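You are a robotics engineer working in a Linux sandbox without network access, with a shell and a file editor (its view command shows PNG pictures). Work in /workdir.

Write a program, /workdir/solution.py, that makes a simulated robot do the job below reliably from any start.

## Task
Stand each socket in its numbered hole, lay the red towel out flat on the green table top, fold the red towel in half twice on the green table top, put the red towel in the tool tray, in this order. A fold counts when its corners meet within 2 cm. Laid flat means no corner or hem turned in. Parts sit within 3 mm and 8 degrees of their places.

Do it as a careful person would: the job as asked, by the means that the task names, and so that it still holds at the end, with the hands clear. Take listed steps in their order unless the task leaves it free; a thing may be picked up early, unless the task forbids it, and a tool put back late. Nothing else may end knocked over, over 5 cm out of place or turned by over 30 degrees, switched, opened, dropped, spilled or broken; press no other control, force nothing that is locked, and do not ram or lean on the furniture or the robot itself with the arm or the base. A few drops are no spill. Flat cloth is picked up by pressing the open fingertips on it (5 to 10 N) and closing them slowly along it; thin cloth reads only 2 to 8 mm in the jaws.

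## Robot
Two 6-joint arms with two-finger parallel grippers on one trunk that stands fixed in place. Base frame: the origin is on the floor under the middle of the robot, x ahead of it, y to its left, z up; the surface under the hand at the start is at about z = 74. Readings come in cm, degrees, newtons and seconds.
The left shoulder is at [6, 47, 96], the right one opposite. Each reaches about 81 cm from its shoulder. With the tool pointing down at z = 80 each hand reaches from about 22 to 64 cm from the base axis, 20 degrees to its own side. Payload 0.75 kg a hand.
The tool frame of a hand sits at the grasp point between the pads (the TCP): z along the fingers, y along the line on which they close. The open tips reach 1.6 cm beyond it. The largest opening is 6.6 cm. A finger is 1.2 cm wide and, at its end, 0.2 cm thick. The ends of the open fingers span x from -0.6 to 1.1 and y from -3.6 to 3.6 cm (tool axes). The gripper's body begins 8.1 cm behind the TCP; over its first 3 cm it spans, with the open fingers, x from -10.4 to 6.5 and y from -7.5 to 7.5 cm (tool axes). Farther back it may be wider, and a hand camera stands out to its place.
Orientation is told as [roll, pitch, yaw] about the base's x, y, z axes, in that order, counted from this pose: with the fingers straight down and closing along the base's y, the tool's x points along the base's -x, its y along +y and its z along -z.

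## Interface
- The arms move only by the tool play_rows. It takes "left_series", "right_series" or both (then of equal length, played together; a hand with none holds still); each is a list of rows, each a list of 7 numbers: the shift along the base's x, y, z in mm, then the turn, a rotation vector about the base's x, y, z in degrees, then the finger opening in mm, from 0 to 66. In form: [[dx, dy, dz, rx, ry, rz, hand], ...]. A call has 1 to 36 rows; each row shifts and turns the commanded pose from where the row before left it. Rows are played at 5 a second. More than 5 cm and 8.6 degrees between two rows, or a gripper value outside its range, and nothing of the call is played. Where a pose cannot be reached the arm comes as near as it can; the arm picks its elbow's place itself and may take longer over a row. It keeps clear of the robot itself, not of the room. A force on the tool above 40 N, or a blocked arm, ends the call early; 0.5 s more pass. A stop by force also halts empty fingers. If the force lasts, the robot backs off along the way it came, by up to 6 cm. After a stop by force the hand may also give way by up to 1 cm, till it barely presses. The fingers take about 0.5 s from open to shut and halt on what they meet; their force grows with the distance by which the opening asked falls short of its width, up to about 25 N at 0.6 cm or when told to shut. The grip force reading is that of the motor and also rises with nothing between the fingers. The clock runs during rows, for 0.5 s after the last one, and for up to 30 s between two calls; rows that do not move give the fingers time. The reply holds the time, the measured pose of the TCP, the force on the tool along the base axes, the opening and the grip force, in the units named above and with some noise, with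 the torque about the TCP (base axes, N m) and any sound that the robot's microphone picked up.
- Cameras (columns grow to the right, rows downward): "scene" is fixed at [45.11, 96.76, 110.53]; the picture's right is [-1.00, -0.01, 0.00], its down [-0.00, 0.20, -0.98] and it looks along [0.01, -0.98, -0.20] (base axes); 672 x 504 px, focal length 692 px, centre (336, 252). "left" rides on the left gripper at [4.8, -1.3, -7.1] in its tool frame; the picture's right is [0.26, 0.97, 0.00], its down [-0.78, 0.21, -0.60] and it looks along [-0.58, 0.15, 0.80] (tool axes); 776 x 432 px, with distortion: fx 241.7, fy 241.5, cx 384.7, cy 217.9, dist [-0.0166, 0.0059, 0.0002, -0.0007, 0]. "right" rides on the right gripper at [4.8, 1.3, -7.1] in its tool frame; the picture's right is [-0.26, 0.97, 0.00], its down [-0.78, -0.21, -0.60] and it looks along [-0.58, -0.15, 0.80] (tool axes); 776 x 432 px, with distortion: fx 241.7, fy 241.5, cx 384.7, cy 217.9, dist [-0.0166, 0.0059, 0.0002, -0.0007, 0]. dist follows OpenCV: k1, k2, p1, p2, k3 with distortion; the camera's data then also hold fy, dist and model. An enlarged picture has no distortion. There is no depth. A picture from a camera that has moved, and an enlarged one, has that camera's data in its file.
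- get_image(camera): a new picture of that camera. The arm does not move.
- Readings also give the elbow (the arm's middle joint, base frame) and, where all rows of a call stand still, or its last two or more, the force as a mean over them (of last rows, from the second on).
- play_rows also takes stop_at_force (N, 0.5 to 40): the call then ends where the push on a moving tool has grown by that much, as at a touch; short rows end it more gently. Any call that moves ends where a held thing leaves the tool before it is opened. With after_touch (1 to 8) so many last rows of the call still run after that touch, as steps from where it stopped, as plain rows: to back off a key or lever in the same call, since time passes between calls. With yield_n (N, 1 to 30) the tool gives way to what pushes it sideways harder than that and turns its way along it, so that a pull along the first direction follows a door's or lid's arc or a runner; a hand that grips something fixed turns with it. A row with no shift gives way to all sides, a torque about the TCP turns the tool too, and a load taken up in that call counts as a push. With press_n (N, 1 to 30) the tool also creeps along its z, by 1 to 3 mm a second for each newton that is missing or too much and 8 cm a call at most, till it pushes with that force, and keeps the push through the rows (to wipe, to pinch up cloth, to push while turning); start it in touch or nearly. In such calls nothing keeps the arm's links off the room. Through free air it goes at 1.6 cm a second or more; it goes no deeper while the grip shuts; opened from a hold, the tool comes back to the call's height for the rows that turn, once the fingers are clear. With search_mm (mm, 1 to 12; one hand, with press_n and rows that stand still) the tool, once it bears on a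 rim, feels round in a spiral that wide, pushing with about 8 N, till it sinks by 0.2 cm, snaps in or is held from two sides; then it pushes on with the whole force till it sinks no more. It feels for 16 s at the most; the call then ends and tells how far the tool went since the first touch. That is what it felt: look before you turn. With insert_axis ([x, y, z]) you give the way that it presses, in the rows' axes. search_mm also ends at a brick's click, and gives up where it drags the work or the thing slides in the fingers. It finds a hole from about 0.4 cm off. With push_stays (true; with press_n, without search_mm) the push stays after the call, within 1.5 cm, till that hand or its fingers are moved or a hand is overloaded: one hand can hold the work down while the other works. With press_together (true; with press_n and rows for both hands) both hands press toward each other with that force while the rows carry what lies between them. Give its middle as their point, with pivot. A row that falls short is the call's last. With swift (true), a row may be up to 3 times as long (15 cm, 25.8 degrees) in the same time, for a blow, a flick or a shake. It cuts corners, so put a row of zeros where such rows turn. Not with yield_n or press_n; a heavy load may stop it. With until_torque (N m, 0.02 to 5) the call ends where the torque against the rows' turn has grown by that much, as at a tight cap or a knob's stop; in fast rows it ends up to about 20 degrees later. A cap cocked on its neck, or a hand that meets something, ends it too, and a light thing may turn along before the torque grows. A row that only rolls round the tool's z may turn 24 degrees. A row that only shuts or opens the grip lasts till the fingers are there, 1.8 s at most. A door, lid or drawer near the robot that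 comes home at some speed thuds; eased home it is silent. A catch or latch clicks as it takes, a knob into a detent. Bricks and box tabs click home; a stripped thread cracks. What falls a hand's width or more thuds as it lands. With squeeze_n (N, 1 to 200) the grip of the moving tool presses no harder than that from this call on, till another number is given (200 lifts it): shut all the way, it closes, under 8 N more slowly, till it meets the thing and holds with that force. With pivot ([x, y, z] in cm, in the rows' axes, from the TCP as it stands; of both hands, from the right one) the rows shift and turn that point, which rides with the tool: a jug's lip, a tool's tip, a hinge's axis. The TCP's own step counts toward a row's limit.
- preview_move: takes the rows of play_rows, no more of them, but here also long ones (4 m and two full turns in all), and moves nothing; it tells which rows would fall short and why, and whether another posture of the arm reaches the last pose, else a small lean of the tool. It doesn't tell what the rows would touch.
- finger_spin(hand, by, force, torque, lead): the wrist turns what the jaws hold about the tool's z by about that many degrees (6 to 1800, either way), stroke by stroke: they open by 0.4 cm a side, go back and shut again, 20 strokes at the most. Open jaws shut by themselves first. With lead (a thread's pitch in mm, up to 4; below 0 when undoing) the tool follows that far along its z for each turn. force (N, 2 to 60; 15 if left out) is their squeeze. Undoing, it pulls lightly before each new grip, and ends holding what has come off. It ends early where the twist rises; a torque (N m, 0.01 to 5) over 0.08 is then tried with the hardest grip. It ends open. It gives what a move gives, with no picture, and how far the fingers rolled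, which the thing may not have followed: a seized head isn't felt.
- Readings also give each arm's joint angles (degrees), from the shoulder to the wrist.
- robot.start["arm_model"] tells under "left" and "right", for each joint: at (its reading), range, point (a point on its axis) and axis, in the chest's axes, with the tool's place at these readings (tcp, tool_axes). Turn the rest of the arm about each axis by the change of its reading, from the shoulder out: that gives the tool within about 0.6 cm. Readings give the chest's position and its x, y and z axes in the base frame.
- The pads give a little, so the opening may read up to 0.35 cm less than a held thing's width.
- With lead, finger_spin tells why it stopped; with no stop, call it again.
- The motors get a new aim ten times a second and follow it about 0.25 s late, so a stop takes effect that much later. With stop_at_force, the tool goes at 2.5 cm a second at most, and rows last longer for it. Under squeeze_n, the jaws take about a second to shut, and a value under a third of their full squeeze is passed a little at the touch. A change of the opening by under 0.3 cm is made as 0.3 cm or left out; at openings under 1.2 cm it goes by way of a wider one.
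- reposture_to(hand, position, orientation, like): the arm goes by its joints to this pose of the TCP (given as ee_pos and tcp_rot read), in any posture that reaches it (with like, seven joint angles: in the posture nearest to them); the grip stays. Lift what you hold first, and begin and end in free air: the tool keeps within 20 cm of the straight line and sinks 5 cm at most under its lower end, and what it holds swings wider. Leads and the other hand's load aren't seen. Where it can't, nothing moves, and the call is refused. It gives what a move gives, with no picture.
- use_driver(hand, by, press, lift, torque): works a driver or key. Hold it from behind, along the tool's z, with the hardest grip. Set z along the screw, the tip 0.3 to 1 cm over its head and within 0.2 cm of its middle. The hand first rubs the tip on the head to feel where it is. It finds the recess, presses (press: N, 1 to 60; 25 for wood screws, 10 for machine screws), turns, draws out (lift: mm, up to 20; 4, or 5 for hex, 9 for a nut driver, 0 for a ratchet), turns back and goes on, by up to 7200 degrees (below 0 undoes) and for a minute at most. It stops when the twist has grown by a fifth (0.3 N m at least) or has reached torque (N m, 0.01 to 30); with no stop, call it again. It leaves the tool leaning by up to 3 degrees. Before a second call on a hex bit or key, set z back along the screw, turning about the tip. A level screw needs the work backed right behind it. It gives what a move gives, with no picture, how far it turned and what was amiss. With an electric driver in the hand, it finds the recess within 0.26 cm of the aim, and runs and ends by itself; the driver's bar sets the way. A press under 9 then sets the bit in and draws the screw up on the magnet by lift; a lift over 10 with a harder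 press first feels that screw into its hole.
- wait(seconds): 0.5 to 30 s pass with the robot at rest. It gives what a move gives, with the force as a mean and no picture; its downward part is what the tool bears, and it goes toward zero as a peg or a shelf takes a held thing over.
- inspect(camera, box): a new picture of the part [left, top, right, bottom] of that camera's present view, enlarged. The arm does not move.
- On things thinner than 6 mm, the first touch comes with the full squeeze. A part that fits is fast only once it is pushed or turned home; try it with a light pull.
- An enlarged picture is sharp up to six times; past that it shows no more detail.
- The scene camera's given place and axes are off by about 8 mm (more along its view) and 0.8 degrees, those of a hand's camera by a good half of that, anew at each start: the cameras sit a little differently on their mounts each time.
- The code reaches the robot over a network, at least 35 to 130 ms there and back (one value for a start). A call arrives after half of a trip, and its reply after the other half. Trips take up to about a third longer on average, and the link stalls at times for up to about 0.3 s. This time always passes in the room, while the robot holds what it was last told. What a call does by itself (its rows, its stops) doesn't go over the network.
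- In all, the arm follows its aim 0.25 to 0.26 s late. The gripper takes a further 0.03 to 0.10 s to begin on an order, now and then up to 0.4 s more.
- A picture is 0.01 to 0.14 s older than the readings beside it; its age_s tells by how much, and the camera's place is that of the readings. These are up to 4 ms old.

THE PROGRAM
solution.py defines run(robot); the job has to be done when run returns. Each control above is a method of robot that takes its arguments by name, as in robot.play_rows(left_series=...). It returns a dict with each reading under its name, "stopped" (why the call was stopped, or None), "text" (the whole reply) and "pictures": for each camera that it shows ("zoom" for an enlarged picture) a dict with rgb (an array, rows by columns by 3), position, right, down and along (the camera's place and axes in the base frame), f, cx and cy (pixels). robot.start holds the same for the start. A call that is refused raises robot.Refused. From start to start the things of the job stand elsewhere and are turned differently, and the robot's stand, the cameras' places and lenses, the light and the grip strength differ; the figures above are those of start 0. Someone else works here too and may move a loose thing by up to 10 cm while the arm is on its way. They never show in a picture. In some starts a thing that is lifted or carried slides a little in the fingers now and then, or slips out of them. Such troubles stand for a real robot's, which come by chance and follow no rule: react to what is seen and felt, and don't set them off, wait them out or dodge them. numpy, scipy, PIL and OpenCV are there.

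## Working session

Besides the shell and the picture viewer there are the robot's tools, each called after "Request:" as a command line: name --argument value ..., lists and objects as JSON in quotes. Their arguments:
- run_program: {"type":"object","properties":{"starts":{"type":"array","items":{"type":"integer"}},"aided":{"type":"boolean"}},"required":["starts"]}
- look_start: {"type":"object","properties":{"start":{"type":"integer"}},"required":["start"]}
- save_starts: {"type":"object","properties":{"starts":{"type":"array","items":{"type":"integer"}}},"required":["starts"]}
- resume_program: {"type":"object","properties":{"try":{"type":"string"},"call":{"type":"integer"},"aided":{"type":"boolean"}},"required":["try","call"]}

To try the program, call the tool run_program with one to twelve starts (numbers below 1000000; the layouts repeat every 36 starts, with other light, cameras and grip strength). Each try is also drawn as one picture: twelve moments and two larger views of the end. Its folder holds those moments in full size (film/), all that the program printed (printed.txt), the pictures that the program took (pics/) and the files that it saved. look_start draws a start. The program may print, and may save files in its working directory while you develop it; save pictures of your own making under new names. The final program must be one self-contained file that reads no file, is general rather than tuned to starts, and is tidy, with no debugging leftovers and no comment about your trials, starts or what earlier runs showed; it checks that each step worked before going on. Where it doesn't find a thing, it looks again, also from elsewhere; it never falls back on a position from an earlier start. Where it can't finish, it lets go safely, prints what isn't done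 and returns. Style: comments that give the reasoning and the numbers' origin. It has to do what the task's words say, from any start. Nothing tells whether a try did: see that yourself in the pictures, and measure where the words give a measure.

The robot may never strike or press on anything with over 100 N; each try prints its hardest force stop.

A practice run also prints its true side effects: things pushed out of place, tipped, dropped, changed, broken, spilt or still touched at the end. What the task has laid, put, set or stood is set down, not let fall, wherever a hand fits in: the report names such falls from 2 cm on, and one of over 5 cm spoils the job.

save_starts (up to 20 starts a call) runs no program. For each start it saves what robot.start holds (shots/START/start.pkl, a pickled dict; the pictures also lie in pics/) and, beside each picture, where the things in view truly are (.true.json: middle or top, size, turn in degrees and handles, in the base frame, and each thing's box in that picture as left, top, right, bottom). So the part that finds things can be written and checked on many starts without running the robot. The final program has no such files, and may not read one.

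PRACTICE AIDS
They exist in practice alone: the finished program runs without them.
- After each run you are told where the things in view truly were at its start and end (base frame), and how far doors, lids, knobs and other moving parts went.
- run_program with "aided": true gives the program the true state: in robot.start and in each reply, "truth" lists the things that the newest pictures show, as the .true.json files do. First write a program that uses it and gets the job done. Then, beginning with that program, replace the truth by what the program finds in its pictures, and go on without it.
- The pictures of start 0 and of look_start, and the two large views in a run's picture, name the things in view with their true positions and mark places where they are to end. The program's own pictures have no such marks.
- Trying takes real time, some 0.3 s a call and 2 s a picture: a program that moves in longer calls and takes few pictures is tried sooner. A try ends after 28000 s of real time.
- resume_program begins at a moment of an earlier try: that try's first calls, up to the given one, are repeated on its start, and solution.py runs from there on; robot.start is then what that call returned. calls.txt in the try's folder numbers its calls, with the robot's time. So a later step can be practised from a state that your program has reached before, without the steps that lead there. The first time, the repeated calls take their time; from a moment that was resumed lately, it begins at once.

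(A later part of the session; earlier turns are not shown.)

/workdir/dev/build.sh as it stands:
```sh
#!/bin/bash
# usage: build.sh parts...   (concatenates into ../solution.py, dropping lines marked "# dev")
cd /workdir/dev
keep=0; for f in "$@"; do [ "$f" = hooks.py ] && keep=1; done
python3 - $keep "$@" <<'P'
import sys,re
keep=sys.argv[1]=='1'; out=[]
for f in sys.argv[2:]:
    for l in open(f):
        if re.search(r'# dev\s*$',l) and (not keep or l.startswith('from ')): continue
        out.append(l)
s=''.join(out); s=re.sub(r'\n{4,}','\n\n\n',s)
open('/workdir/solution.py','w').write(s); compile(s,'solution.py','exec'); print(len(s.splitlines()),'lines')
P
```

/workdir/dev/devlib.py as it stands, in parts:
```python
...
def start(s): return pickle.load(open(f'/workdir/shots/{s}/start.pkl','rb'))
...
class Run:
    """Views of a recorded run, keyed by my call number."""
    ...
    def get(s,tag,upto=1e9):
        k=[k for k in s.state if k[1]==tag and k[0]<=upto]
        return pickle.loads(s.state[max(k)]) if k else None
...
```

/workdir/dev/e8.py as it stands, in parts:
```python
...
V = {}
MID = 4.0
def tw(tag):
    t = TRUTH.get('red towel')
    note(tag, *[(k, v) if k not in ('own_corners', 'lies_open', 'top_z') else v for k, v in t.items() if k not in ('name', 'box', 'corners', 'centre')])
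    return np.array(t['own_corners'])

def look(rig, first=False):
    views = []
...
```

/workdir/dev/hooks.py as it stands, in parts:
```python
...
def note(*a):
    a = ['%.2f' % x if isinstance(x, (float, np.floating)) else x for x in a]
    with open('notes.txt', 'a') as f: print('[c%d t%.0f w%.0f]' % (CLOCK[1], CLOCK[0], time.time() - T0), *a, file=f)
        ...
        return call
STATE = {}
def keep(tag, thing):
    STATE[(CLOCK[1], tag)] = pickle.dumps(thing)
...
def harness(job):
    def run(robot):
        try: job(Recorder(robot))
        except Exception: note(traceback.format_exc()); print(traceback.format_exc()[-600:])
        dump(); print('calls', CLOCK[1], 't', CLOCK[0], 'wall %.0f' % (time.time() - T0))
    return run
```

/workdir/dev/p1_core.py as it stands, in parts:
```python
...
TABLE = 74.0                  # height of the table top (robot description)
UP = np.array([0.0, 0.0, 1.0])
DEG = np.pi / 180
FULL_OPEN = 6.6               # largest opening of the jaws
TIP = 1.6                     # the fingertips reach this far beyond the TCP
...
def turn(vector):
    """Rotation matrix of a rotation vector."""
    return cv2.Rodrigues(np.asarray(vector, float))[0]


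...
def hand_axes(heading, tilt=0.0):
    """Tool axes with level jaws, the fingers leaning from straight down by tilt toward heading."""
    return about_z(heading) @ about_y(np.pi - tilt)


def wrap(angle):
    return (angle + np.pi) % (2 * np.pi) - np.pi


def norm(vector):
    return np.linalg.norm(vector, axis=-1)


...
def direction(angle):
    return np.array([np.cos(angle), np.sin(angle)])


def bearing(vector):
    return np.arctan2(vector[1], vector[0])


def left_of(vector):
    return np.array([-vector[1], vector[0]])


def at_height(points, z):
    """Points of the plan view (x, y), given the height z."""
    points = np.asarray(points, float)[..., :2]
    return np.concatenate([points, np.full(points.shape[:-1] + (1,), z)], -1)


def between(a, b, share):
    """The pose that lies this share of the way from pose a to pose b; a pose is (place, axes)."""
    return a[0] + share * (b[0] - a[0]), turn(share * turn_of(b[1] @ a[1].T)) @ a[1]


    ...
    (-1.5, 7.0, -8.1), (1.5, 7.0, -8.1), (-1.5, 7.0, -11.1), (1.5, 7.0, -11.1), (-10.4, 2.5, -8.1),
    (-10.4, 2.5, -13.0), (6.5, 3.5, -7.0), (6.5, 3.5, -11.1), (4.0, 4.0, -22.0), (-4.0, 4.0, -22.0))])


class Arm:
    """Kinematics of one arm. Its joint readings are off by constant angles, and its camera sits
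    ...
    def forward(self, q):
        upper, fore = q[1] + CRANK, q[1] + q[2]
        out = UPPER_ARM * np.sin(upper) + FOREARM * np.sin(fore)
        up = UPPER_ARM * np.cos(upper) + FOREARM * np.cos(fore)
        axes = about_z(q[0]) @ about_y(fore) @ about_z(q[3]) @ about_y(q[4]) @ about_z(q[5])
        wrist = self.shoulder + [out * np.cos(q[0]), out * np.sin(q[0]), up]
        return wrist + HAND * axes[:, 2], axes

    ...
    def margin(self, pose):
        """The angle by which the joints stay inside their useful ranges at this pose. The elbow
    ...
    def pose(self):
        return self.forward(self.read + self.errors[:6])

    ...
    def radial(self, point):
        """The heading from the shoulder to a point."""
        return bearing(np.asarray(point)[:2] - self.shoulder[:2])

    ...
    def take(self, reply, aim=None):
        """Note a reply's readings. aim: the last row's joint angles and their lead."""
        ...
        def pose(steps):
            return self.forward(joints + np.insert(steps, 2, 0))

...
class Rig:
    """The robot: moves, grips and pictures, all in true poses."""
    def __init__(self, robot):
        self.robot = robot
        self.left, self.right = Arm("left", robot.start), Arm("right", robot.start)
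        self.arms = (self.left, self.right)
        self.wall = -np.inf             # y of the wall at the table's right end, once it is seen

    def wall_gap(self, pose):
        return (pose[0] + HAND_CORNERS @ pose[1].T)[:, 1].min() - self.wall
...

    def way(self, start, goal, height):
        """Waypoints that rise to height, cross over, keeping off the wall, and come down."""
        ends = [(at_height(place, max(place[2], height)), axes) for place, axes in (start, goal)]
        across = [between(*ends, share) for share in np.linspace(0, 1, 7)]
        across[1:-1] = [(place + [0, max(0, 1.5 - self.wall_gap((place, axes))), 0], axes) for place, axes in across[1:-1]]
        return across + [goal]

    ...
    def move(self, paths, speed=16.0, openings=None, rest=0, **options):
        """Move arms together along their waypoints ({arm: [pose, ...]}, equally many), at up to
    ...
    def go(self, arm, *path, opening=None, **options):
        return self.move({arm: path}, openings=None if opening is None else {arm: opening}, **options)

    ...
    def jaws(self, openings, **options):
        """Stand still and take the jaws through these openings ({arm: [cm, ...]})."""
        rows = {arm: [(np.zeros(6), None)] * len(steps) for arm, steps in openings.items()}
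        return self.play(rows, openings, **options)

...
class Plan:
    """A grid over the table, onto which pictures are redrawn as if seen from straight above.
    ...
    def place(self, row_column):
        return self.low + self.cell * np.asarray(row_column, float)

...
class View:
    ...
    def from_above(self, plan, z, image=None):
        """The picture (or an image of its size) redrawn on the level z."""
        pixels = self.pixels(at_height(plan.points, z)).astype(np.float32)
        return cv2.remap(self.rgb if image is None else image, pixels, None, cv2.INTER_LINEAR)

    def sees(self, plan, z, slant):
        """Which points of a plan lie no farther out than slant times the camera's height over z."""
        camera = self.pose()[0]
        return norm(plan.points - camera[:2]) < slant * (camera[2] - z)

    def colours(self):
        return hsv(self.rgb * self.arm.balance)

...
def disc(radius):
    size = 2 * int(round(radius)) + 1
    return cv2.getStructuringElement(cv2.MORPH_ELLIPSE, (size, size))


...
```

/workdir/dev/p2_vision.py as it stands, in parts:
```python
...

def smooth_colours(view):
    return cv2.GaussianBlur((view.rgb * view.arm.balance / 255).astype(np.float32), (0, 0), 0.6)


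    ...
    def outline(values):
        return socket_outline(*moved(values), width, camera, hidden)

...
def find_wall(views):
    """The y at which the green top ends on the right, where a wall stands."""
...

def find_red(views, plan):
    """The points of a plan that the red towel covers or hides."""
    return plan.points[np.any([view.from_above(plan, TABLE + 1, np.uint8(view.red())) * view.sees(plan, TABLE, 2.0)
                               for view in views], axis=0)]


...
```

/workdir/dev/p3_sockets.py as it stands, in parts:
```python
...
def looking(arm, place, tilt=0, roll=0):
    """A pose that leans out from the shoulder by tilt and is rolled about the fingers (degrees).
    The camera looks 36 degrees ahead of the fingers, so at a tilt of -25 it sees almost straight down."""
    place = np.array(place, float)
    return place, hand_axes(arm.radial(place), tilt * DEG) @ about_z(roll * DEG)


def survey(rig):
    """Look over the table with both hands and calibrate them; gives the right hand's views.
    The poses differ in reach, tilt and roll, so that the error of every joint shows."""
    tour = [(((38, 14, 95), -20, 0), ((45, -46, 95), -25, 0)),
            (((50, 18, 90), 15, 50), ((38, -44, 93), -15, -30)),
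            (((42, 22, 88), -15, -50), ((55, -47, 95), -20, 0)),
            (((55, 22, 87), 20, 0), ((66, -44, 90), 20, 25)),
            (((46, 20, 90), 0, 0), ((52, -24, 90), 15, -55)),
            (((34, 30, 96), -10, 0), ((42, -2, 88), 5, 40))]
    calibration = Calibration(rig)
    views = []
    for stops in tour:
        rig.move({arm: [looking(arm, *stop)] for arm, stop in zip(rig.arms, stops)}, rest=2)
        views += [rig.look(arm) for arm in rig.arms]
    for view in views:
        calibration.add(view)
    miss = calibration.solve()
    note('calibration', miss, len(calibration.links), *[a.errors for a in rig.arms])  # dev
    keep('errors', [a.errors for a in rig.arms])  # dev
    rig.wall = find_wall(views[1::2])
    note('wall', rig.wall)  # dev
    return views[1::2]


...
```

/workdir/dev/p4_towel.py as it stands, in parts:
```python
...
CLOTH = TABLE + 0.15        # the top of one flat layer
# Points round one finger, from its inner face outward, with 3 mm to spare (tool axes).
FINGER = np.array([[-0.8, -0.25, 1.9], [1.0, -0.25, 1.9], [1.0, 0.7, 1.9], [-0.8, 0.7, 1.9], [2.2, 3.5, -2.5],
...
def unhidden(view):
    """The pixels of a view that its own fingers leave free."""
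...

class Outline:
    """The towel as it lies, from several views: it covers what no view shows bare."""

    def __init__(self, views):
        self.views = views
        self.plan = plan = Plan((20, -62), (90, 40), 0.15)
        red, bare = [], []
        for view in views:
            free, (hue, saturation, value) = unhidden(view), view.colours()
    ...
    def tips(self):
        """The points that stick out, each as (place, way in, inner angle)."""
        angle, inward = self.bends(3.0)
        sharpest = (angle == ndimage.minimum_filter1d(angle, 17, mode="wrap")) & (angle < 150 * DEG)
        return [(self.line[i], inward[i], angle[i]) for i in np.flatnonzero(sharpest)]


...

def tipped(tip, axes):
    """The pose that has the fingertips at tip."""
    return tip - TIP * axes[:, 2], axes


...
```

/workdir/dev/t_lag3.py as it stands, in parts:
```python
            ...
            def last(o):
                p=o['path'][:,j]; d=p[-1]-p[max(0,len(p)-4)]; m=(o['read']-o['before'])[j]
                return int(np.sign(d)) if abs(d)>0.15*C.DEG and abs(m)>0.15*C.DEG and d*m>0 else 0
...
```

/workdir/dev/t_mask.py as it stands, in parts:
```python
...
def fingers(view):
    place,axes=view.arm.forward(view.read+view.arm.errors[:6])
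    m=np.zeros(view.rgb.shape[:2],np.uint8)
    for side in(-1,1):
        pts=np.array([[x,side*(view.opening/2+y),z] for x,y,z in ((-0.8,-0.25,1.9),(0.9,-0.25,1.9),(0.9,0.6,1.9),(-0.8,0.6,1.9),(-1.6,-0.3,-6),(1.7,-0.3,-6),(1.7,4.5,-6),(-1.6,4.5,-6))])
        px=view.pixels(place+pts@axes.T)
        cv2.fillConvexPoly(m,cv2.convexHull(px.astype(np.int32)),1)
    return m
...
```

View /workdir/v/a.jpg

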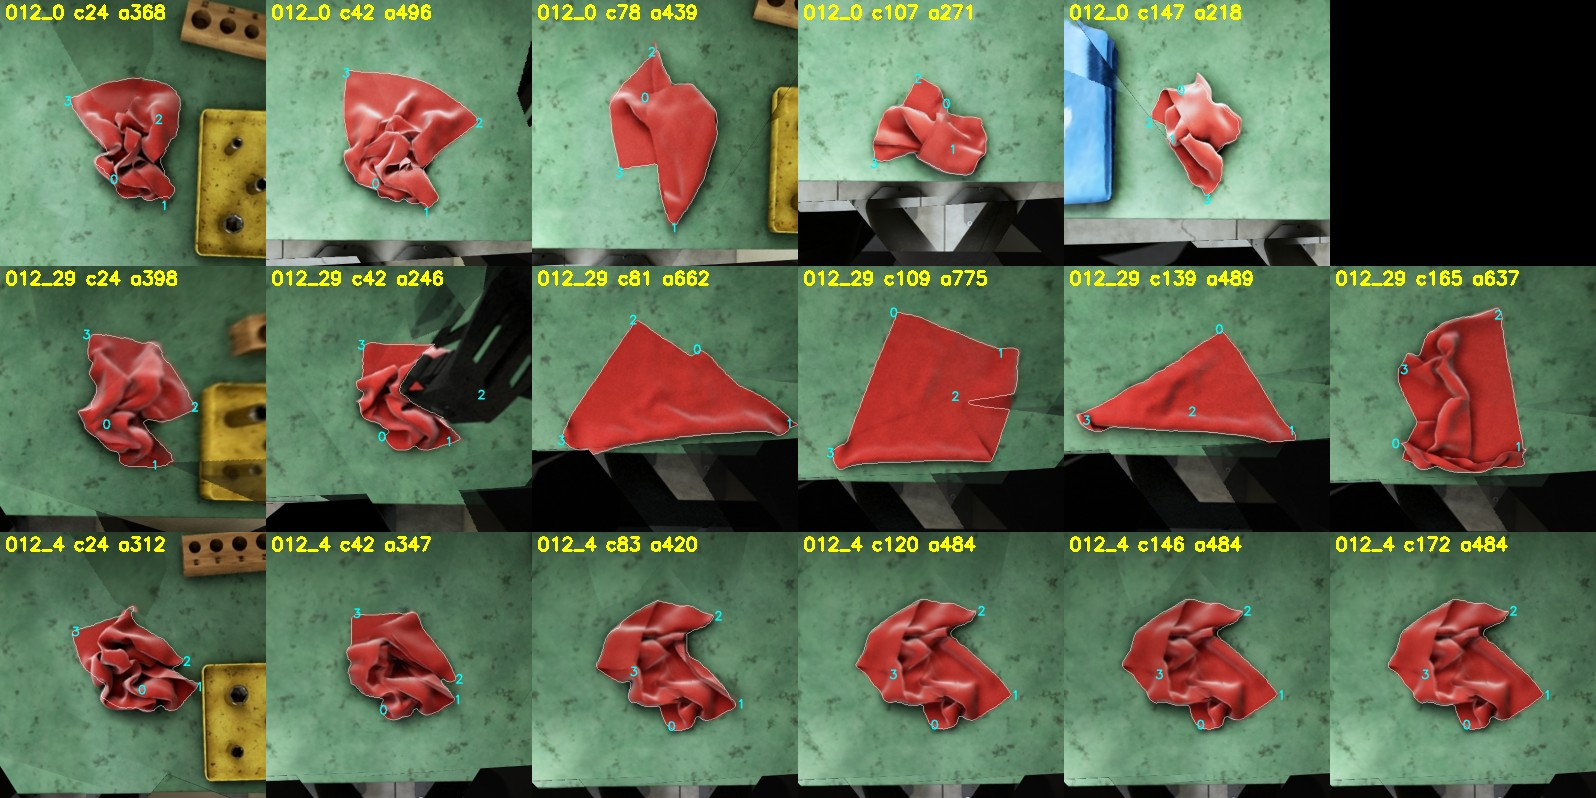

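```bash
cd /workdir/dev; grep -A12 "c120.*CHOSEN" ../runs/012_start4/notes.txt | cut -c1-230; grep "KEY" ../runs/012_start*/notes.txt | cut -c9-200 | awk '{$2="";$3="";print}' | cut -c1-170| head -20; python3 - <<'E'
from devlib import *
r=Run('012_start4')
for c in range(114,126):
    n,a,q=r.log[c]
    if n=='play_rows': print(c,q['t'],q['right_joint angles'],q['left_joint angles'],len(a.get('right_series',[])))
r=Run('012_start0')
for c in (29,30,83,84,112,113):
    n,a,q=r.log[c]; print(c,q['t']-[x[2]['t'] for x in r.log[:c] if 't' in x[2]][-1],q['left_opening'],q['left_gripper_force'],q['right_opening'],q['right_gripper_force'],q['right_wrist_force'])
E
```

```text
[c120 t191 w347] CHOSEN 108.76 0 1
[c121 t196 w352] KEY right hand out of reach, approached as far as the arm can row 16 (row 16: the arm would meet the other arm; short by 0.9 cm and 4.0 degrees)
[c122 t197 w353] STOPPED stopped in row 3 (left hand): the arm was blocked (hand on the other arm); the commanded pose is now the measured one
[c123 t200 w356] KEY right hand out of reach, approached as far as the arm can row 10 (row 10: the arm would meet the other arm; short by 0.4 cm and 1.0 degrees)
[c123 t200 w356] above left [39.1   0.83] -70 0 [2.87 3.34 4.09] 4.90 right [ 43.72 -10.51] 126 2 [ 4.62 -7.13  4.09] -0.30
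[c124 t200 w357] KEY right hand out of reach, approached as far as the arm can row 1 (row 1: the arm would meet the other arm; short by 0.5 cm and 1.0 degrees)
[c124 t200 w357] pressed [2.66 3.26 3.81] short 4.51 of 1.00 [-8.1 32.8  4.4] [ 4.43 -7.29  3.78] short 4.28 of 0.80 [  9.4 -28.1  -0.2]
[c125 t201 w358] STOPPED stopped in row 1 (right hand): the arm was blocked (hand on the other arm); the commanded pose is now the measured one
[c125 t201 w358] shut 3.34 3.36
[c125 t201 w358] shut 78.40 [[37.1, 2.3, 75.5], [43.1, -14.1, 74.1], [60.2, -7.2, 74.5], [47.3, 10.7, 76.0]] 0.43
[c126 t204 w361] lifted [40.14  3.2  85.8 ] 0.00 [ 46.83 -18.94  85.26] 0.00
[c126 t204 w361] lifted 78.40 [[37.1, 2.3, 75.5], [43.1, -14.1, 74.1], [60.2, -7.2, 74.5], [47.3, 10.7, 76.0]] 0.43
[c129 t205 w366] KEY right hand out of reach, approached as far as the arm can row 4 (row 4: the arm would meet the other arm; short by 1.4 cm and 1.0 degrees)
012_start0/notes.txt:[c37   KEY left hand out of reach, approached as far as the arm can row 1 (row 1: the arm would meet the other arm; short by 0.4 cm and 1.0 degrees)
012_start29/notes.txt:[c37   KEY left hand out of reach, approached as far as the arm can row 1 (row 1: the arm would meet the other arm; short by 0.3 cm and 1.0 degrees)
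012_start3/notes.txt:[c36   KEY right hand out of reach, approached as far as the arm can row 7 (row 7: the arm is stretched; short by 0.5 cm and 2.0 degrees)
012_start3/notes.txt:[c37   KEY right hand out of reach, approached as far as the arm can row 1 (row 1: the arm would meet the other arm; short by 1.0 cm and 0.0 degrees)
012_start4/notes.txt:[c36   KEY right hand out of reach, approached as far as the arm can row 5 (row 5: the arm is stretched; short by 0.7 cm and 3.0 degrees)
012_start4/notes.txt:[c121   KEY right hand out of reach, approached as far as the arm can row 16 (row 16: the arm would meet the other arm; short by 0.9 cm and 4.0 degre
012_start4/notes.txt:[c123   KEY right hand out of reach, approached as far as the arm can row 10 (row 10: the arm would meet the other arm; short by 0.4 cm and 1.0 degre
012_start4/notes.txt:[c124   KEY right hand out of reach, approached as far as the arm can row 1 (row 1: the arm would meet the other arm; short by 0.5 cm and 1.0 degrees
012_start4/notes.txt:[c129   KEY right hand out of reach, approached as far as the arm can row 4 (row 4: the arm would meet the other arm; short by 1.4 cm and 1.0 degrees
012_start4/notes.txt:[c147   KEY right hand out of reach, approached as far as the arm can row 17 (row 17: the arm would meet the other arm; short by 0.8 cm and 4.0 degre
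012_start4/notes.txt:[c148   KEY right hand out of reach, approached as far as the arm can row 4 (row 4: the arm would meet the other arm; short by 1.0 cm and 2.0 degrees
012_start4/notes.txt:[c150   KEY right hand out of reach, approached as far as the arm can row 1 (row 1: the arm would meet the other arm; short by 0.4 cm and 0.0 degrees
012_start4/notes.txt:[c152   KEY left hand out of reach, approached as far as the arm can row 1 (row 1: the arm would meet the other arm; short by 2.3 cm and 2.0 degrees)
012_start4/notes.txt:[c155   KEY left hand out of reach, approached as far as the arm can row 2 (row 2: the arm would meet the other arm; short by 1.3 cm and 2.0 degrees)
012_start4/notes.txt:[c156   KEY left hand out of reach, approached as far as the arm can row 1 (row 1: the arm would meet the other arm; short by 0.7 cm and 1.0 degrees)
012_start4/notes.txt:[c156   KEY right hand out of reach, approached as far as the arm can row 1 (row 1: the arm would meet the other arm; short by 1.0 cm and 1.0 degrees
012_start4/notes.txt:[c157   KEY left hand out of reach, approached as far as the arm can row 1 (row 1: the arm would meet the other arm; short by 1.9 cm and 2.0 degrees)
012_start4/notes.txt:[c157   KEY right hand out of reach, approached as far as the arm can row 1 (row 1: the arm would meet the other arm; short by 0.6 cm and 1.0 degrees
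012_start4/notes.txt:[c163   KEY right hand out of reach, approached as far as the arm can row 1 (row 1: the arm would meet the other arm; short by 1.4 cm and 1.0 degrees
114 185.2 [48.8, 5.9, 0.0, 118.7, -5.9, 42.6, 2.9] [38.3, -4.1, 0.0, 131.1, 2.0, 35.7, -0.1] 17
115 187.8 [42.7, 36.6, 0.0, 36.5, -4.9, 111.8, -27.9] [36.2, 30.0, 0.0, 47.8, 3.5, 105.4, -31.0] 10
118 191.2 [49.5, 32.2, 0.0, 43.3, -5.7, 111.7, 31.5] [43.4, 19.7, 0.0, 62.7, 2.6, 100.5, 28.6] 12
121 195.7 [38.8, 34.9, 0.0, 74.1, -6.6, 75.7, -59.0] [50.9, 43.2, 0.0, 58.8, 2.8, 77.3, -4.6] 19
122 196.8 [38.4, 36.0, 0.0, 74.6, -6.7, 74.9, -60.9] [51.0, 44.5, 0.0, 58.6, 2.7, 76.6, -5.6] 8
123 199.5 [36.3, 41.2, 0.0, 79.4, -6.6, 62.3, -75.1] [51.8, 51.4, 0.0, 58.8, 3.2, 67.9, -11.8] 13
124 200.3 [36.2, 41.2, 0.0, 80.1, -6.6, 61.7, -75.5] [52.1, 51.7, 0.0, 58.7, 3.2, 67.8, -11.8] 19
125 201.2 [36.3, 41.2, 0.0, 80.1, -6.7, 61.9, -75.4] [52.0, 51.8, 0.0, 58.7, 3.3, 67.6, -11.9] 4
29 1.3999999999999986 6.59 0.0 0.84 23.0 [-3.5, -2.4, 7.8]
30 1.8000000000000043 6.59 0.3 0.78 21.4 [-2.2, -0.5, -3.2]
83 3.000000000000014 1.05 24.3 0.84 13.1 [-2.4, -1.0, 9.4]
84 1.8999999999999773 0.27 4.4 0.22 24.9 [-1.8, -0.6, -2.9]
112 2.0 1.11 25.1 0.0 20.4 [1.3, 1.5, 13.1]
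113 1.8000000000000114 0.27 4.2 0.0 19.7 [-1.7, -1.1, -2.7]
```

```bash
cd /workdir/dev
python3 - <<'E'
s=open('p1_core.py').read()
s=s.replace('''(-10.4, 2.5, -13.0), (6.5, 3.5, -7.0), (6.5, 3.5, -11.1), (4.0, 4.0, -22.0), (-4.0, 4.0, -22.0))])
''','''(-10.4, 2.5, -13.0), (6.5, 3.5, -7.0), (6.5, 3.5, -11.1), (4.0, 4.0, -22.0), (-4.0, 4.0, -22.0))])
# The same parts as balls of 4 cm radius, for keeping the two hands apart.
HAND_BALLS = np.array([[0, 0, -1], [0, 3.5, -9.5], [0, -3.5, -9.5], [-7, 0, -10.5], [3, 0, -9], [0, 0, -15], [0, 0, -20]])
''')
s=s.replace('''    def way(self, start, goal, height):''','''    @staticmethod
    def hand_gap(left, right):
        a, b = (place + HAND_BALLS @ axes.T for place, axes in (left, right))
        return norm(a[:, None] - b).min() - 8

    def way(self, start, goal, height):''')
open('p1_core.py','w').write(s)
s=open('p2_vision.py').read()
s=s.replace('''def find_red(''','''def find_front(views):
    """The x at which the green top begins, in front of the robot."""
    plan = Plan((15, -25), (45, 25), 0.25)
    green = np.max([view.from_above(plan, TABLE, np.uint8(view.green() & (view.colours()[1] > 0.22) & unhidden(view)))
                    * view.sees(plan, TABLE, 2.0) for view in views], axis=0)
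    green = cv2.morphologyEx(green, cv2.MORPH_OPEN, disc(3))
    return plan.place([np.percentile(green.argmax(0)[green.any(0)], 25), 0])[0]


def find_red(''')
t=open('p4_towel.py').read()
a=t.index('# Points round one finger'); b=t.index('class Outline')
s=s.replace('''def smooth_colours(view):''',t[a:b]+'def smooth_colours(view):')
open('p2_vision.py','w').write(s)
open('p4_towel.py','w').write(t[:a]+'\n\n'+t[b:])
E
python3 - <<'E'
from devlib import *
from p4_towel import *
import re
# gap of my model where the robot complained
for n in ['012_start0','012_start29','012_start3','012_start4']:
    r=Run(n); rig=r.rig; out=[]
    for c,(name,a,q) in enumerate(r.log):
        if name=='play_rows':
            for arm in rig.arms: arm.take(q)
            g=rig.hand_gap(*[arm.forward(arm.read) for arm in rig.arms]); g2=rig.hand_gap(*[arm.pose() for arm in rig.arms])
            bad=any('out of reach' in k and 'other arm' in q[k] for k in q) or 'other arm' in (q['stopped'] or '')
            if (bad or g<6) and c<128: out.append((c,round(g,1),round(g2,1),bad))
    cs=sorted(r.V)[:12]
    print(n,out,find_front([r.V[c] for c in cs]),find_front([r.V[c] for c in cs[1::2]]))
E
```

```text
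012_start0 [(34, np.float64(4.2), np.float64(3.4), False), (36, np.float64(0.9), np.float64(0.6), False), (37, np.float64(-0.5), np.float64(-0.9), True), (87, np.float64(2.7), np.float64(2.0), False), (88, np.float64(4.7), np.float64(3.9), False), (95, np.float64(5.7), np.float64(5.0), False), (96, np.float64(5.4), np.float64(4.6), False), (97, np.float64(5.5), np.float64(4.7), False), (98, np.float64(5.3), np.float64(4.5), False), (108, np.float64(1.0), np.float64(0.1), False), (109, np.float64(0.8), np.float64(-0.0), False), (110, np.float64(0.8), np.float64(0.0), False), (111, np.float64(0.6), np.float64(-0.1), False), (112, np.float64(0.5), np.float64(-0.3), False), (113, np.float64(0.6), np.float64(-0.2), False), (116, np.float64(-0.4), np.float64(-1.4), False), (117, np.float64(1.1), np.float64(0.0), False), (118, np.float64(3.0), np.float64(2.1), False), (119, np.float64(4.9), np.float64(4.1), False)] 33.4375 34.5
012_start29 [(34, np.float64(2.9), np.float64(3.3), False), (36, np.float64(0.6), np.float64(1.2), False), (37, np.float64(-1.4), np.float64(-0.7), True), (43, np.float64(5.3), np.float64(4.0), False), (51, np.float64(3.8), np.float64(3.5), False), (52, np.float64(5.9), np.float64(5.6), False)] 25.5 27.5
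012_start3 [(32, np.float64(5.7), np.float64(6.2), False), (33, np.float64(5.7), np.float64(6.2), False), (34, np.float64(3.1), np.float64(3.5), False), (36, np.float64(0.6), np.float64(1.2), False), (37, np.float64(-1.0), np.float64(-0.2), True)] 25.5 32.5
012_start4 [(32, np.float64(5.6), np.float64(6.1), False), (33, np.float64(5.5), np.float64(6.0), False), (34, np.float64(2.6), np.float64(3.4), False), (36, np.float64(-0.3), np.float64(1.3), False), (43, np.float64(1.6), np.float64(1.6), False), (44, np.float64(0.1), np.float64(0.3), False), (45, np.float64(0.0), np.float64(0.2), False), (46, np.float64(0.1), np.float64(0.2), False), (47, np.float64(-0.1), np.float64(-0.0), False), (48, np.float64(-0.3), np.float64(-0.1), False), (51, np.float64(0.8), np.float64(1.7), False), (52, np.float64(2.5), np.float64(3.3), False), (53, np.float64(4.5), np.float64(5.3), False), (92, np.float64(5.5), np.float64(6.0), False), (121, np.float64(0.8), np.float64(1.1), True), (122, np.float64(0.8), np.float64(1.2), True), (123, np.float64(1.0), np.float64(1.2), True), (124, np.float64(1.0), np.float64(1.3), True), (125, np.float64(0.9), np.float64(1.2), True), (126, np.float64(0.9), np.float64(1.1), False)] 25.0 25.5
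```

```bash
cd /workdir/dev; python3 - <<'E'
s=open('p2_vision.py').read()
s=s.replace("green.argmax(0)[green.any(0)], 25)","green.argmax(0)[green.any(0)], 8)")
open('p2_vision.py','w').write(s)
s=open('p3_sockets.py').read()
s=s.replace("    rig.wall = find_wall(views[1::2])\n    note('wall', rig.wall)","    rig.wall, rig.front = find_wall(views[1::2]), find_front(views)\n    note('wall', rig.wall, rig.front)")
open('p3_sockets.py','w').write(s)
s=open('p1_core.py').read()
s=s.replace("""once it is seen
""","""once it is seen
        self.front = None               # x of the table's near edge, likewise
""")
open('p1_core.py','w').write(s)
s=open('p4_towel.py').read()
a=s.index('def tipped')
s=s[:a]+'''MIDDLE = 4.0                # y on which the towel is worked: the left hand, which folds last, has less far to reach
HAND_GAP = 3.5              # the robot itself stops hands that are within 1.3 by hand_gap()
HOLDS = 0.1                 # one layer reads 0.17 in the jaws, and none reads 0


def tipped(tip, axes):
    """The pose that has the fingertips at tip."""
    return tip - TIP * axes[:, 2], axes


def lean(axes):
    return np.arccos(-axes[2, 2])


def raised(pose, height):
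    return pose[0] + height * UP, pose[1]


def reaching(arm, tip, heading, tilt=15 * DEG):
    """A pose in free air with the fingertips at tip. The hand has this heading and tilt, and then
    leans away from the shoulder as little as it must to get there."""
    tip = np.array(tip, float)
    out = at_height(left_of(direction(arm.radial(tip))), 0)
    poses = [tipped(tip, turn(-more * out) @ hand_axes(heading, tilt))
             for more in sorted(np.arange(-30, 71, 2.5) * DEG, key=abs)]
    return next((pose for pose in poses if arm.margin(pose) > 2 * DEG), None) or max(poses, key=arm.margin)


class Grip:
    """A pinch at the towel's edge. The inner finger lands on the cloth at spot, and the other one
    an opening farther out; across is the angle from the outer finger to the inner one."""

    def __init__(self, arm, spot, across, heading, tilt, opening):
        self.arm, self.spot, self.across, self.opening = arm, spot, across, opening
        self.heading, self.tilt = heading, tilt
        self.place = spot - opening / 2 * direction(across)

    def pose(self, height):
        return tipped(at_height(self.place, TABLE + height), hand_axes(self.heading, self.tilt))


def grips_at(arm, spot, across, leeway, opening):
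    """The grips with level jaws that an arm can take at a spot, each with its cost, the best first.
    They close along across, or off it by up to leeway."""
    found = []
    for off, side in itertools.product(np.arange(-leeway, leeway + 1e-6, 15 * DEG), (-1, 1)):
        swing = wrap(across + off + side * np.pi / 2 - arm.radial(spot))
        if abs(swing) > 110 * DEG:
            continue
        for tilt in np.arange(0, 36, 5) * DEG:
            grip = Grip(arm, spot, across + off, arm.radial(spot) + swing, tilt, opening)
            if min(arm.margin(grip.pose(height)) for height in (-1, 4)) > 0:
                found.append((abs(off) + tilt + 0.2 * abs(swing), grip))
                break
    return sorted(found, key=lambda each: each[0])


class Towel:
    def __init__(self, rig):
        self.rig = rig
        self.outline = None

    def clear(self, grips):
        """Whether two hands keep apart on their way down to these grips."""
        return all(self.rig.hand_gap(*[between(grip.arm.pose(), grip.pose(4), share) for grip in grips]) > HAND_GAP
                   for share in (0.5, 0.75, 1))

    def pair(self, left, right):
        """The best two of these grips that the hands can take together."""
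        choices = sorted(itertools.product(left, right), key=lambda two: two[0][0] + two[1][0])
        return next(([a, b] for (_, a), (_, b) in choices if self.clear([a, b])), None)

    def park(self, arm):
        self.rig.go(arm, looking(arm, (36, 30 * arm.side, 100), 0), speed=20)

    def look(self):
        """See the towel from four places, which between them leave nothing hidden by the fingers."""
        rig, views = self.rig, []
        shift = MIDDLE if self.outline is not None else -14
        for x, y, roll in ((43, 16, 30), (38, 15, -30)):
            rig.move({arm: [reaching_look(arm, (x, shift + arm.side * y, 105), arm.side * roll)] for arm in rig.arms},
                     speed=20, rest=2, openings=dict.fromkeys(rig.arms, FULL_OPEN))
            views += [rig.look(arm) for arm in rig.arms]
        self.outline = Outline(views)
        keep('outline', (self.outline.line, 4))  # dev
        note('OUTLINE area', self.outline.area, 'middle', self.outline.middle); tw('seen')  # dev

    def holding(self, arms):
        return all(arm.opening > HOLDS for arm in arms)

    def pinch(self, grips):
        """Press the open fingertips on the cloth, close them along it and lift; True if all hold."""
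        rig, arms = self.rig, [grip.arm for grip in grips]
        for arm in rig.arms:
            if arm not in arms:
                self.park(arm)
        rig.move({grip.arm: [reaching(grip.arm, at_height(grip.place, TABLE + 9), grip.heading, grip.tilt)] for grip in grips},
                 speed=20, openings={grip.arm: grip.opening for grip in grips})
        rig.move({grip.arm: [grip.pose(3)] for grip in grips}, speed=8)
        rig.move({grip.arm: [grip.pose(1.2)] for grip in grips}, speed=5)
        # The shoulder is a spring: the hand presses with 19000 / reach^2 N for each cm that it is held back.
        depths = {grip.arm: grip.press * norm(grip.place - grip.arm.shoulder[:2]) ** 2 / 19000 for grip in grips}
        goals = {grip.arm: grip.pose(0.2 + 0.8 * np.sin(grip.tilt) - depths[grip.arm]) for grip in grips}
        rig.move({arm: [goals[arm]] for arm in arms}, speed=3, rest=1)
        short = {arm: (arm.pose()[0] - goals[arm][0])[2] for arm in arms}
        for grip in grips:  # dev
            grip.log = dict(arm=grip.arm.name, call=CLOCK[1], tilt=round(grip.tilt / DEG), short=short[grip.arm], depth=depths[grip.arm], off=grip.arm.tip() - at_height(grip.place, TABLE), fz=grip.arm.force[2], across=grip.across, spot=grip.spot)  # dev
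        rig.jaws({grip.arm: [*np.linspace(grip.opening, 1.4, 4)[1:], 0.0] for grip in grips})
        for grip in grips: grip.log['shut'] = grip.arm.opening  # dev
        rig.move({arm: [raised(arm.pose(), short[arm] + 3)] for arm in arms}, speed=5)
        for grip in grips: grip.log.update(lifted=grip.arm.opening, motor=rig.robot.last[grip.arm.name + '_gripper_force'], tip=grip.arm.tip(), corners=tw(None))  # dev
        note('pinch', *[(g.log['arm'], g.log['shut'], g.log['lifted'], g.log['motor']) for g in grips])  # dev
        if self.holding(arms):
            return True
        self.set_down(arms)
        return False

    def carry(self, ways, **options):
        """Take the fingertips along ways ({arm: [(tip, heading), ...]}); True if the towel came along."""
        done = self.rig.move({arm: [reaching(arm, *stop) for stop in way] for arm, way in ways.items()}, **options)
        return done and self.holding(ways)

    def set_down(self, arms):
        """Lower whatever the hands still hold to the table, well inside its edge, and let go."""
        self.rig.move({arm: [reaching(arm, (np.clip(arm.tip()[0], self.rig.front + 12, 56), arm.tip()[1], z), heading_of(arm))
                             for z in (min(arm.tip()[2], TABLE + 6), TABLE + 1.5)] for arm in arms}, speed=10)
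        self.release(arms)

    def release(self, arms):
        rig = self.rig
        rig.jaws({arm: [3.0] for arm in arms})
        tw('opened')  # dev
        rig.move({arm: [raised(arm.pose(), 4)] for arm in arms}, speed=5)
        tw('left')  # dev
        for arm in arms: rig.look(arm)  # dev
        rig.move({arm: [looking(arm, arm.tip() + 10 * UP, 15)] for arm in arms}, speed=15)
        tw('away')  # dev

    def stretch(self):
        """Part the hands until the cloth between them holds them back, then slacken it; gives their distance."""
        rig, lag = self.rig, 0

        def part(by):
            before = norm(rig.left.tip() - rig.right.tip())
            rig.move({arm: [(arm.pose()[0] + [0, arm.side * by / 2, 0], arm.pose()[1])] for arm in rig.arms}, speed=4, rest=1)
            return before, norm(rig.left.tip() - rig.right.tip())

        width = 0
        while lag < 0.8 and width < 50 and self.holding(rig.arms):
            before, width = part(2.0)
            lag = max(lag + 2.0 - (width - before), 0)
            note('wider', width, 'lag', lag, rig.left.opening, rig.right.opening)  # dev
        return part(-lag - 1.0)[1]

    def spread(self, grips):
        """Lift the towel by two grips, stretch it between them and lay it down while drawing it toward the robot."""
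        rig = self.rig
        if not self.pinch(grips):
            return False
        line, centre = grips[0].spot - grips[1].spot, (grips[0].spot + grips[1].spot) / 2
        spin = wrap(np.pi / 2 - bearing(line))
        headings = {grip.arm: -grip.arm.side * np.clip(-grip.arm.side * (grip.heading + spin), 0, 100 * DEG) for grip in grips}
        width = max(norm(line) - 1.5, 18)

        def rising(grip, share):
            half = (norm(line) + share * (width - norm(line))) / 2 * direction(bearing(line) + share * spin)
            place = centre + share * ((50, MIDDLE) - centre) + grip.arm.side * half
            return at_height(place, TABLE + 8 + 16 * share), grip.heading + share * (headings[grip.arm] - grip.heading)

        def through(stops, **options):
            return self.carry({arm: [((x, MIDDLE + arm.side * width / 2, TABLE + height), headings[arm]) for x, height in stops]
                               for arm in rig.arms}, **options)

        held = self.carry({grip.arm: [rising(grip, share) for share in (0.1, 0.4, 0.7, 1)] for grip in grips}, speed=12)
        if held:
            width = self.stretch()
            note('eased', width); tw('taut')  # dev
            top, near = (37 if width < 29 else 27), rig.front + 6
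            held = self.holding(rig.arms) and through([(58, top + 1), (66, top + 2)], speed=12, rest=2)
            tw('far')  # dev
            held = (held and through([(54, top - 3), (46, top / 2 + 2), (near + 5, 5), (near + 2, 2.2)], speed=10)
                    and through([(near, 1.0)], speed=4))
            tw('down')  # dev
        for grip in grips: grip.log.update(held=held, end=grip.arm.opening, endtip=grip.arm.tip(), width=width)  # dev
        self.release(rig.arms) if held else self.set_down(rig.arms)
        return held

    def draw_in(self):
        """Drag the towel by one hand to where both can reach it."""
        rig, goal = self.rig, np.array([46, MIDDLE])
        arm = rig.left if self.outline.middle[1] > MIDDLE else rig.right
        for place, inward, _ in sorted(self.outline.tips(), key=lambda tip: norm(tip[0] - goal)):
            for _, grip in grips_at(arm, place + 4.5 * inward, bearing(inward), 90 * DEG, 4.5)[:1]:
                grip.press = 4  # dev
                to = grip.place + goal - self.outline.middle
                if self.pinch([grip]):
                    self.carry({arm: [(at_height(grip.place, TABLE + 7), grip.heading), (at_height(to, TABLE + 6), arm.radial(to))]}, speed=12)
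                    self.set_down([arm])
                return


def heading_of(arm):
    """The heading that a hand would have with level jaws."""
    return arm.radial(arm.tip()) + wrap(bearing(arm.pose()[1][:, 1]) - np.pi / 2 - arm.radial(arm.tip()))


def reaching_look(arm, place, roll):
    """A pose for looking down from a place, leaning out as little as it must."""
    poses = [looking(arm, place, tilt, roll) for tilt in range(-5, 50, 5)]
    return next((pose for pose in poses if arm.margin(pose) > 8 * DEG), poses[-1])
'''
open('p4_towel.py','w').write(s)
s=open('hooks.py').read()
s=s.replace("STATE = {}","""def tw(tag):
    t = TRUTH.get('red towel')
    if not t: return None
    if tag: note(tag, *[(k, v) if k not in ('own_corners', 'lies_open', 'top_z') else v for k, v in t.items() if k not in ('name', 'box', 'corners', 'centre')])
    return np.array(t['own_corners'])
STATE = {}""")
open('hooks.py','w').write(s)
E
cat > e9.py <<'E'
from p4_towel import *  # dev
from hooks import *  # dev

def options(arm, tip, other, rng):
    place, inward, angle, true = tip
    v = dict(b=rng.choice([1.8, 2.4, 3.0]), extra=rng.choice([0.6, 1.9]), f=rng.choice([2.5, 4.0, 6.0]), diag=rng.random() < 0.3, true=true, corner=place)
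    if true is None or abs(angle - np.pi / 2) > 25 * DEG: v.update(b=3.0, extra=1.5, f=4.0, rough=True)
    n = bearing(inward)
    square = bearing(other - place) + np.pi / 2
    square += np.pi * (abs(wrap(square - n)) > np.pi / 2)
    across = n if v['diag'] else n + np.clip(wrap(square - n), -45 * DEG, 45 * DEG)
    v['n'] = n
    found = grips_at(arm, place + v['b'] * (1.2 if v['diag'] else 1.41) * inward, across, 45 * DEG, v['b'] * (1.2 if v['diag'] else 1) + v['extra'])
    found = [(c, g) for c, g in found if abs(wrap(g.across - n)) < 50 * DEG]
    for _, g in found: g.press, g.v = v['f'], v
    return found

def choose(t, rng):
    rig, o = t.rig, t.outline
    corners = tw(None)
    cands = []
    for place, inward, angle in o.tips():
        d = norm(corners[:, :2] - place); i = int(d.argmin())
        cands.append((place, inward, angle, i if d[i] < 1.8 else None))
    note('tips', *[(c[0].round(1).tolist(), int(c[2] / DEG), c[3]) for c in cands])
    pairs = []
    for a, b in itertools.permutations(cands, 2):
        d = a[0] - b[0]
        if norm(d) < 17 or d[1] < -0.1 * norm(d): continue
        adjacent = a[3] is not None and b[3] is not None and (a[3] - b[3]) % 2 == 1
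        long = adjacent and a[3] + b[3] == 3
        diagonal = a[3] is not None and b[3] is not None and not adjacent
        score = 60 * adjacent + 30 * long - 20 * diagonal + 20 * ((a[3] is not None) + (b[3] is not None)) + 0.8 * norm(d) + 5 * d[1] / norm(d) - 0.1 * (abs(a[2] / DEG - 90) + abs(b[2] / DEG - 90)) + 0.1 * (a[0][0] + b[0][0])
        pairs.append((score, a, b))
    for score, a, b in sorted(pairs, key=lambda p: -p[0]):
        grips = t.pair(options(rig.left, a, b[0], rng), options(rig.right, b, a[0], rng))
        if grips:
            note('CHOSEN', score, a[3], b[3])
            return grips

def job(robot):
    keep('start', robot.start)
    rng = np.random.default_rng(int(robot.start['pictures']['scene']['rgb'].sum()))
    rig = Rig(robot)
    survey(rig)
    t = Towel(rig)
    t.look()
    for k in range(8):
        grips = choose(t, rng)
        if grips is None: t.draw_in()
        else: t.spread(grips)
        away = tw(None)
        t.look()
        for g in grips or []:
            g.log.update(g.v, away=away, after=tw(None), line=t.outline.line, open=TRUTH['red towel']['lies_open']); keep('grip' + g.arm.name, g.log)

run = harness(job)
E
python3 - <<'E'
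from devlib import *
import p4_towel,hooks,e9
from e9 import *
r=Run('012_start4'); rig=r.rig
for shift in (4,-14):
  for x,y,roll in ((43,16,30),(38,15,-30)):
    P=[reaching_look(a,(x,shift+a.side*y,105),a.side*roll) for a in rig.arms]; print([round(lean(p[1])/DEG) for p in P],rig.hand_gap(*P))
for w in (18,24,35):
  for h in (0,45,90,100):
    print(w,h,[round(rig.hand_gap(*[reaching(a,(x,4+a.side*w/2,z),-a.side*h*DEG) for a in rig.arms]),1) for x,z in ((50,98),(66,113),(46,90),(32,75))],[round(min(a.margin(reaching(a,(x,4+a.side*w/2,z),-a.side*h*DEG)) for a in rig.arms)/DEG) for x,z in ((50,98),(66,113),(46,90),(32,75))])
E
```

```text
[5, 0] 10.437936604787605
[5, 5] 14.095838751398581
[20, 5] 15.01526538279035
[15, 5] 17.269681004281377
18 0 [np.float64(3.7), np.float64(11.4), np.float64(3.0), np.float64(3.0)] [6, 2, 26, 15]
18 45 [np.float64(4.9), np.float64(12.6), np.float64(4.9), np.float64(4.9)] [3, 3, 30, 3]
18 90 [np.float64(3.6), np.float64(13.3), np.float64(2.7), np.float64(2.7)] [4, 2, 26, 9]
18 100 [np.float64(4.1), np.float64(13.4), np.float64(2.9), np.float64(2.9)] [5, 6, 24, 13]
24 0 [np.float64(9.0), np.float64(16.4), np.float64(9.0), np.float64(9.0)] [8, 7, 31, 11]
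24 45 [np.float64(10.9), np.float64(18.5), np.float64(10.9), np.float64(10.4)] [18, 10, 35, 4]
24 90 [np.float64(8.7), np.float64(19.2), np.float64(8.7), np.float64(8.7)] [3, 8, 31, 8]
24 100 [np.float64(9.2), np.float64(19.2), np.float64(8.9), np.float64(8.9)] [4, 8, 29, 11]
35 0 [np.float64(20.0), np.float64(25.5), np.float64(20.0), np.float64(20.0)] [30, 4, 36, 5]
35 45 [np.float64(21.9), np.float64(29.1), np.float64(21.9), np.float64(21.1)] [35, 2, 32, 3]
35 90 [np.float64(19.7), np.float64(28.4), np.float64(19.7), np.float64(19.7)] [24, 7, 38, 5]
35 100 [np.float64(19.9), np.float64(28.8), np.float64(19.9), np.float64(19.9)] [20, 6, 36, 9]
```

```bash
cd /workdir/dev; ./build.sh p1_core.py p2_vision.py p3_sockets.py p4_towel.py hooks.py e9.py
```

```text
1634 lines
```

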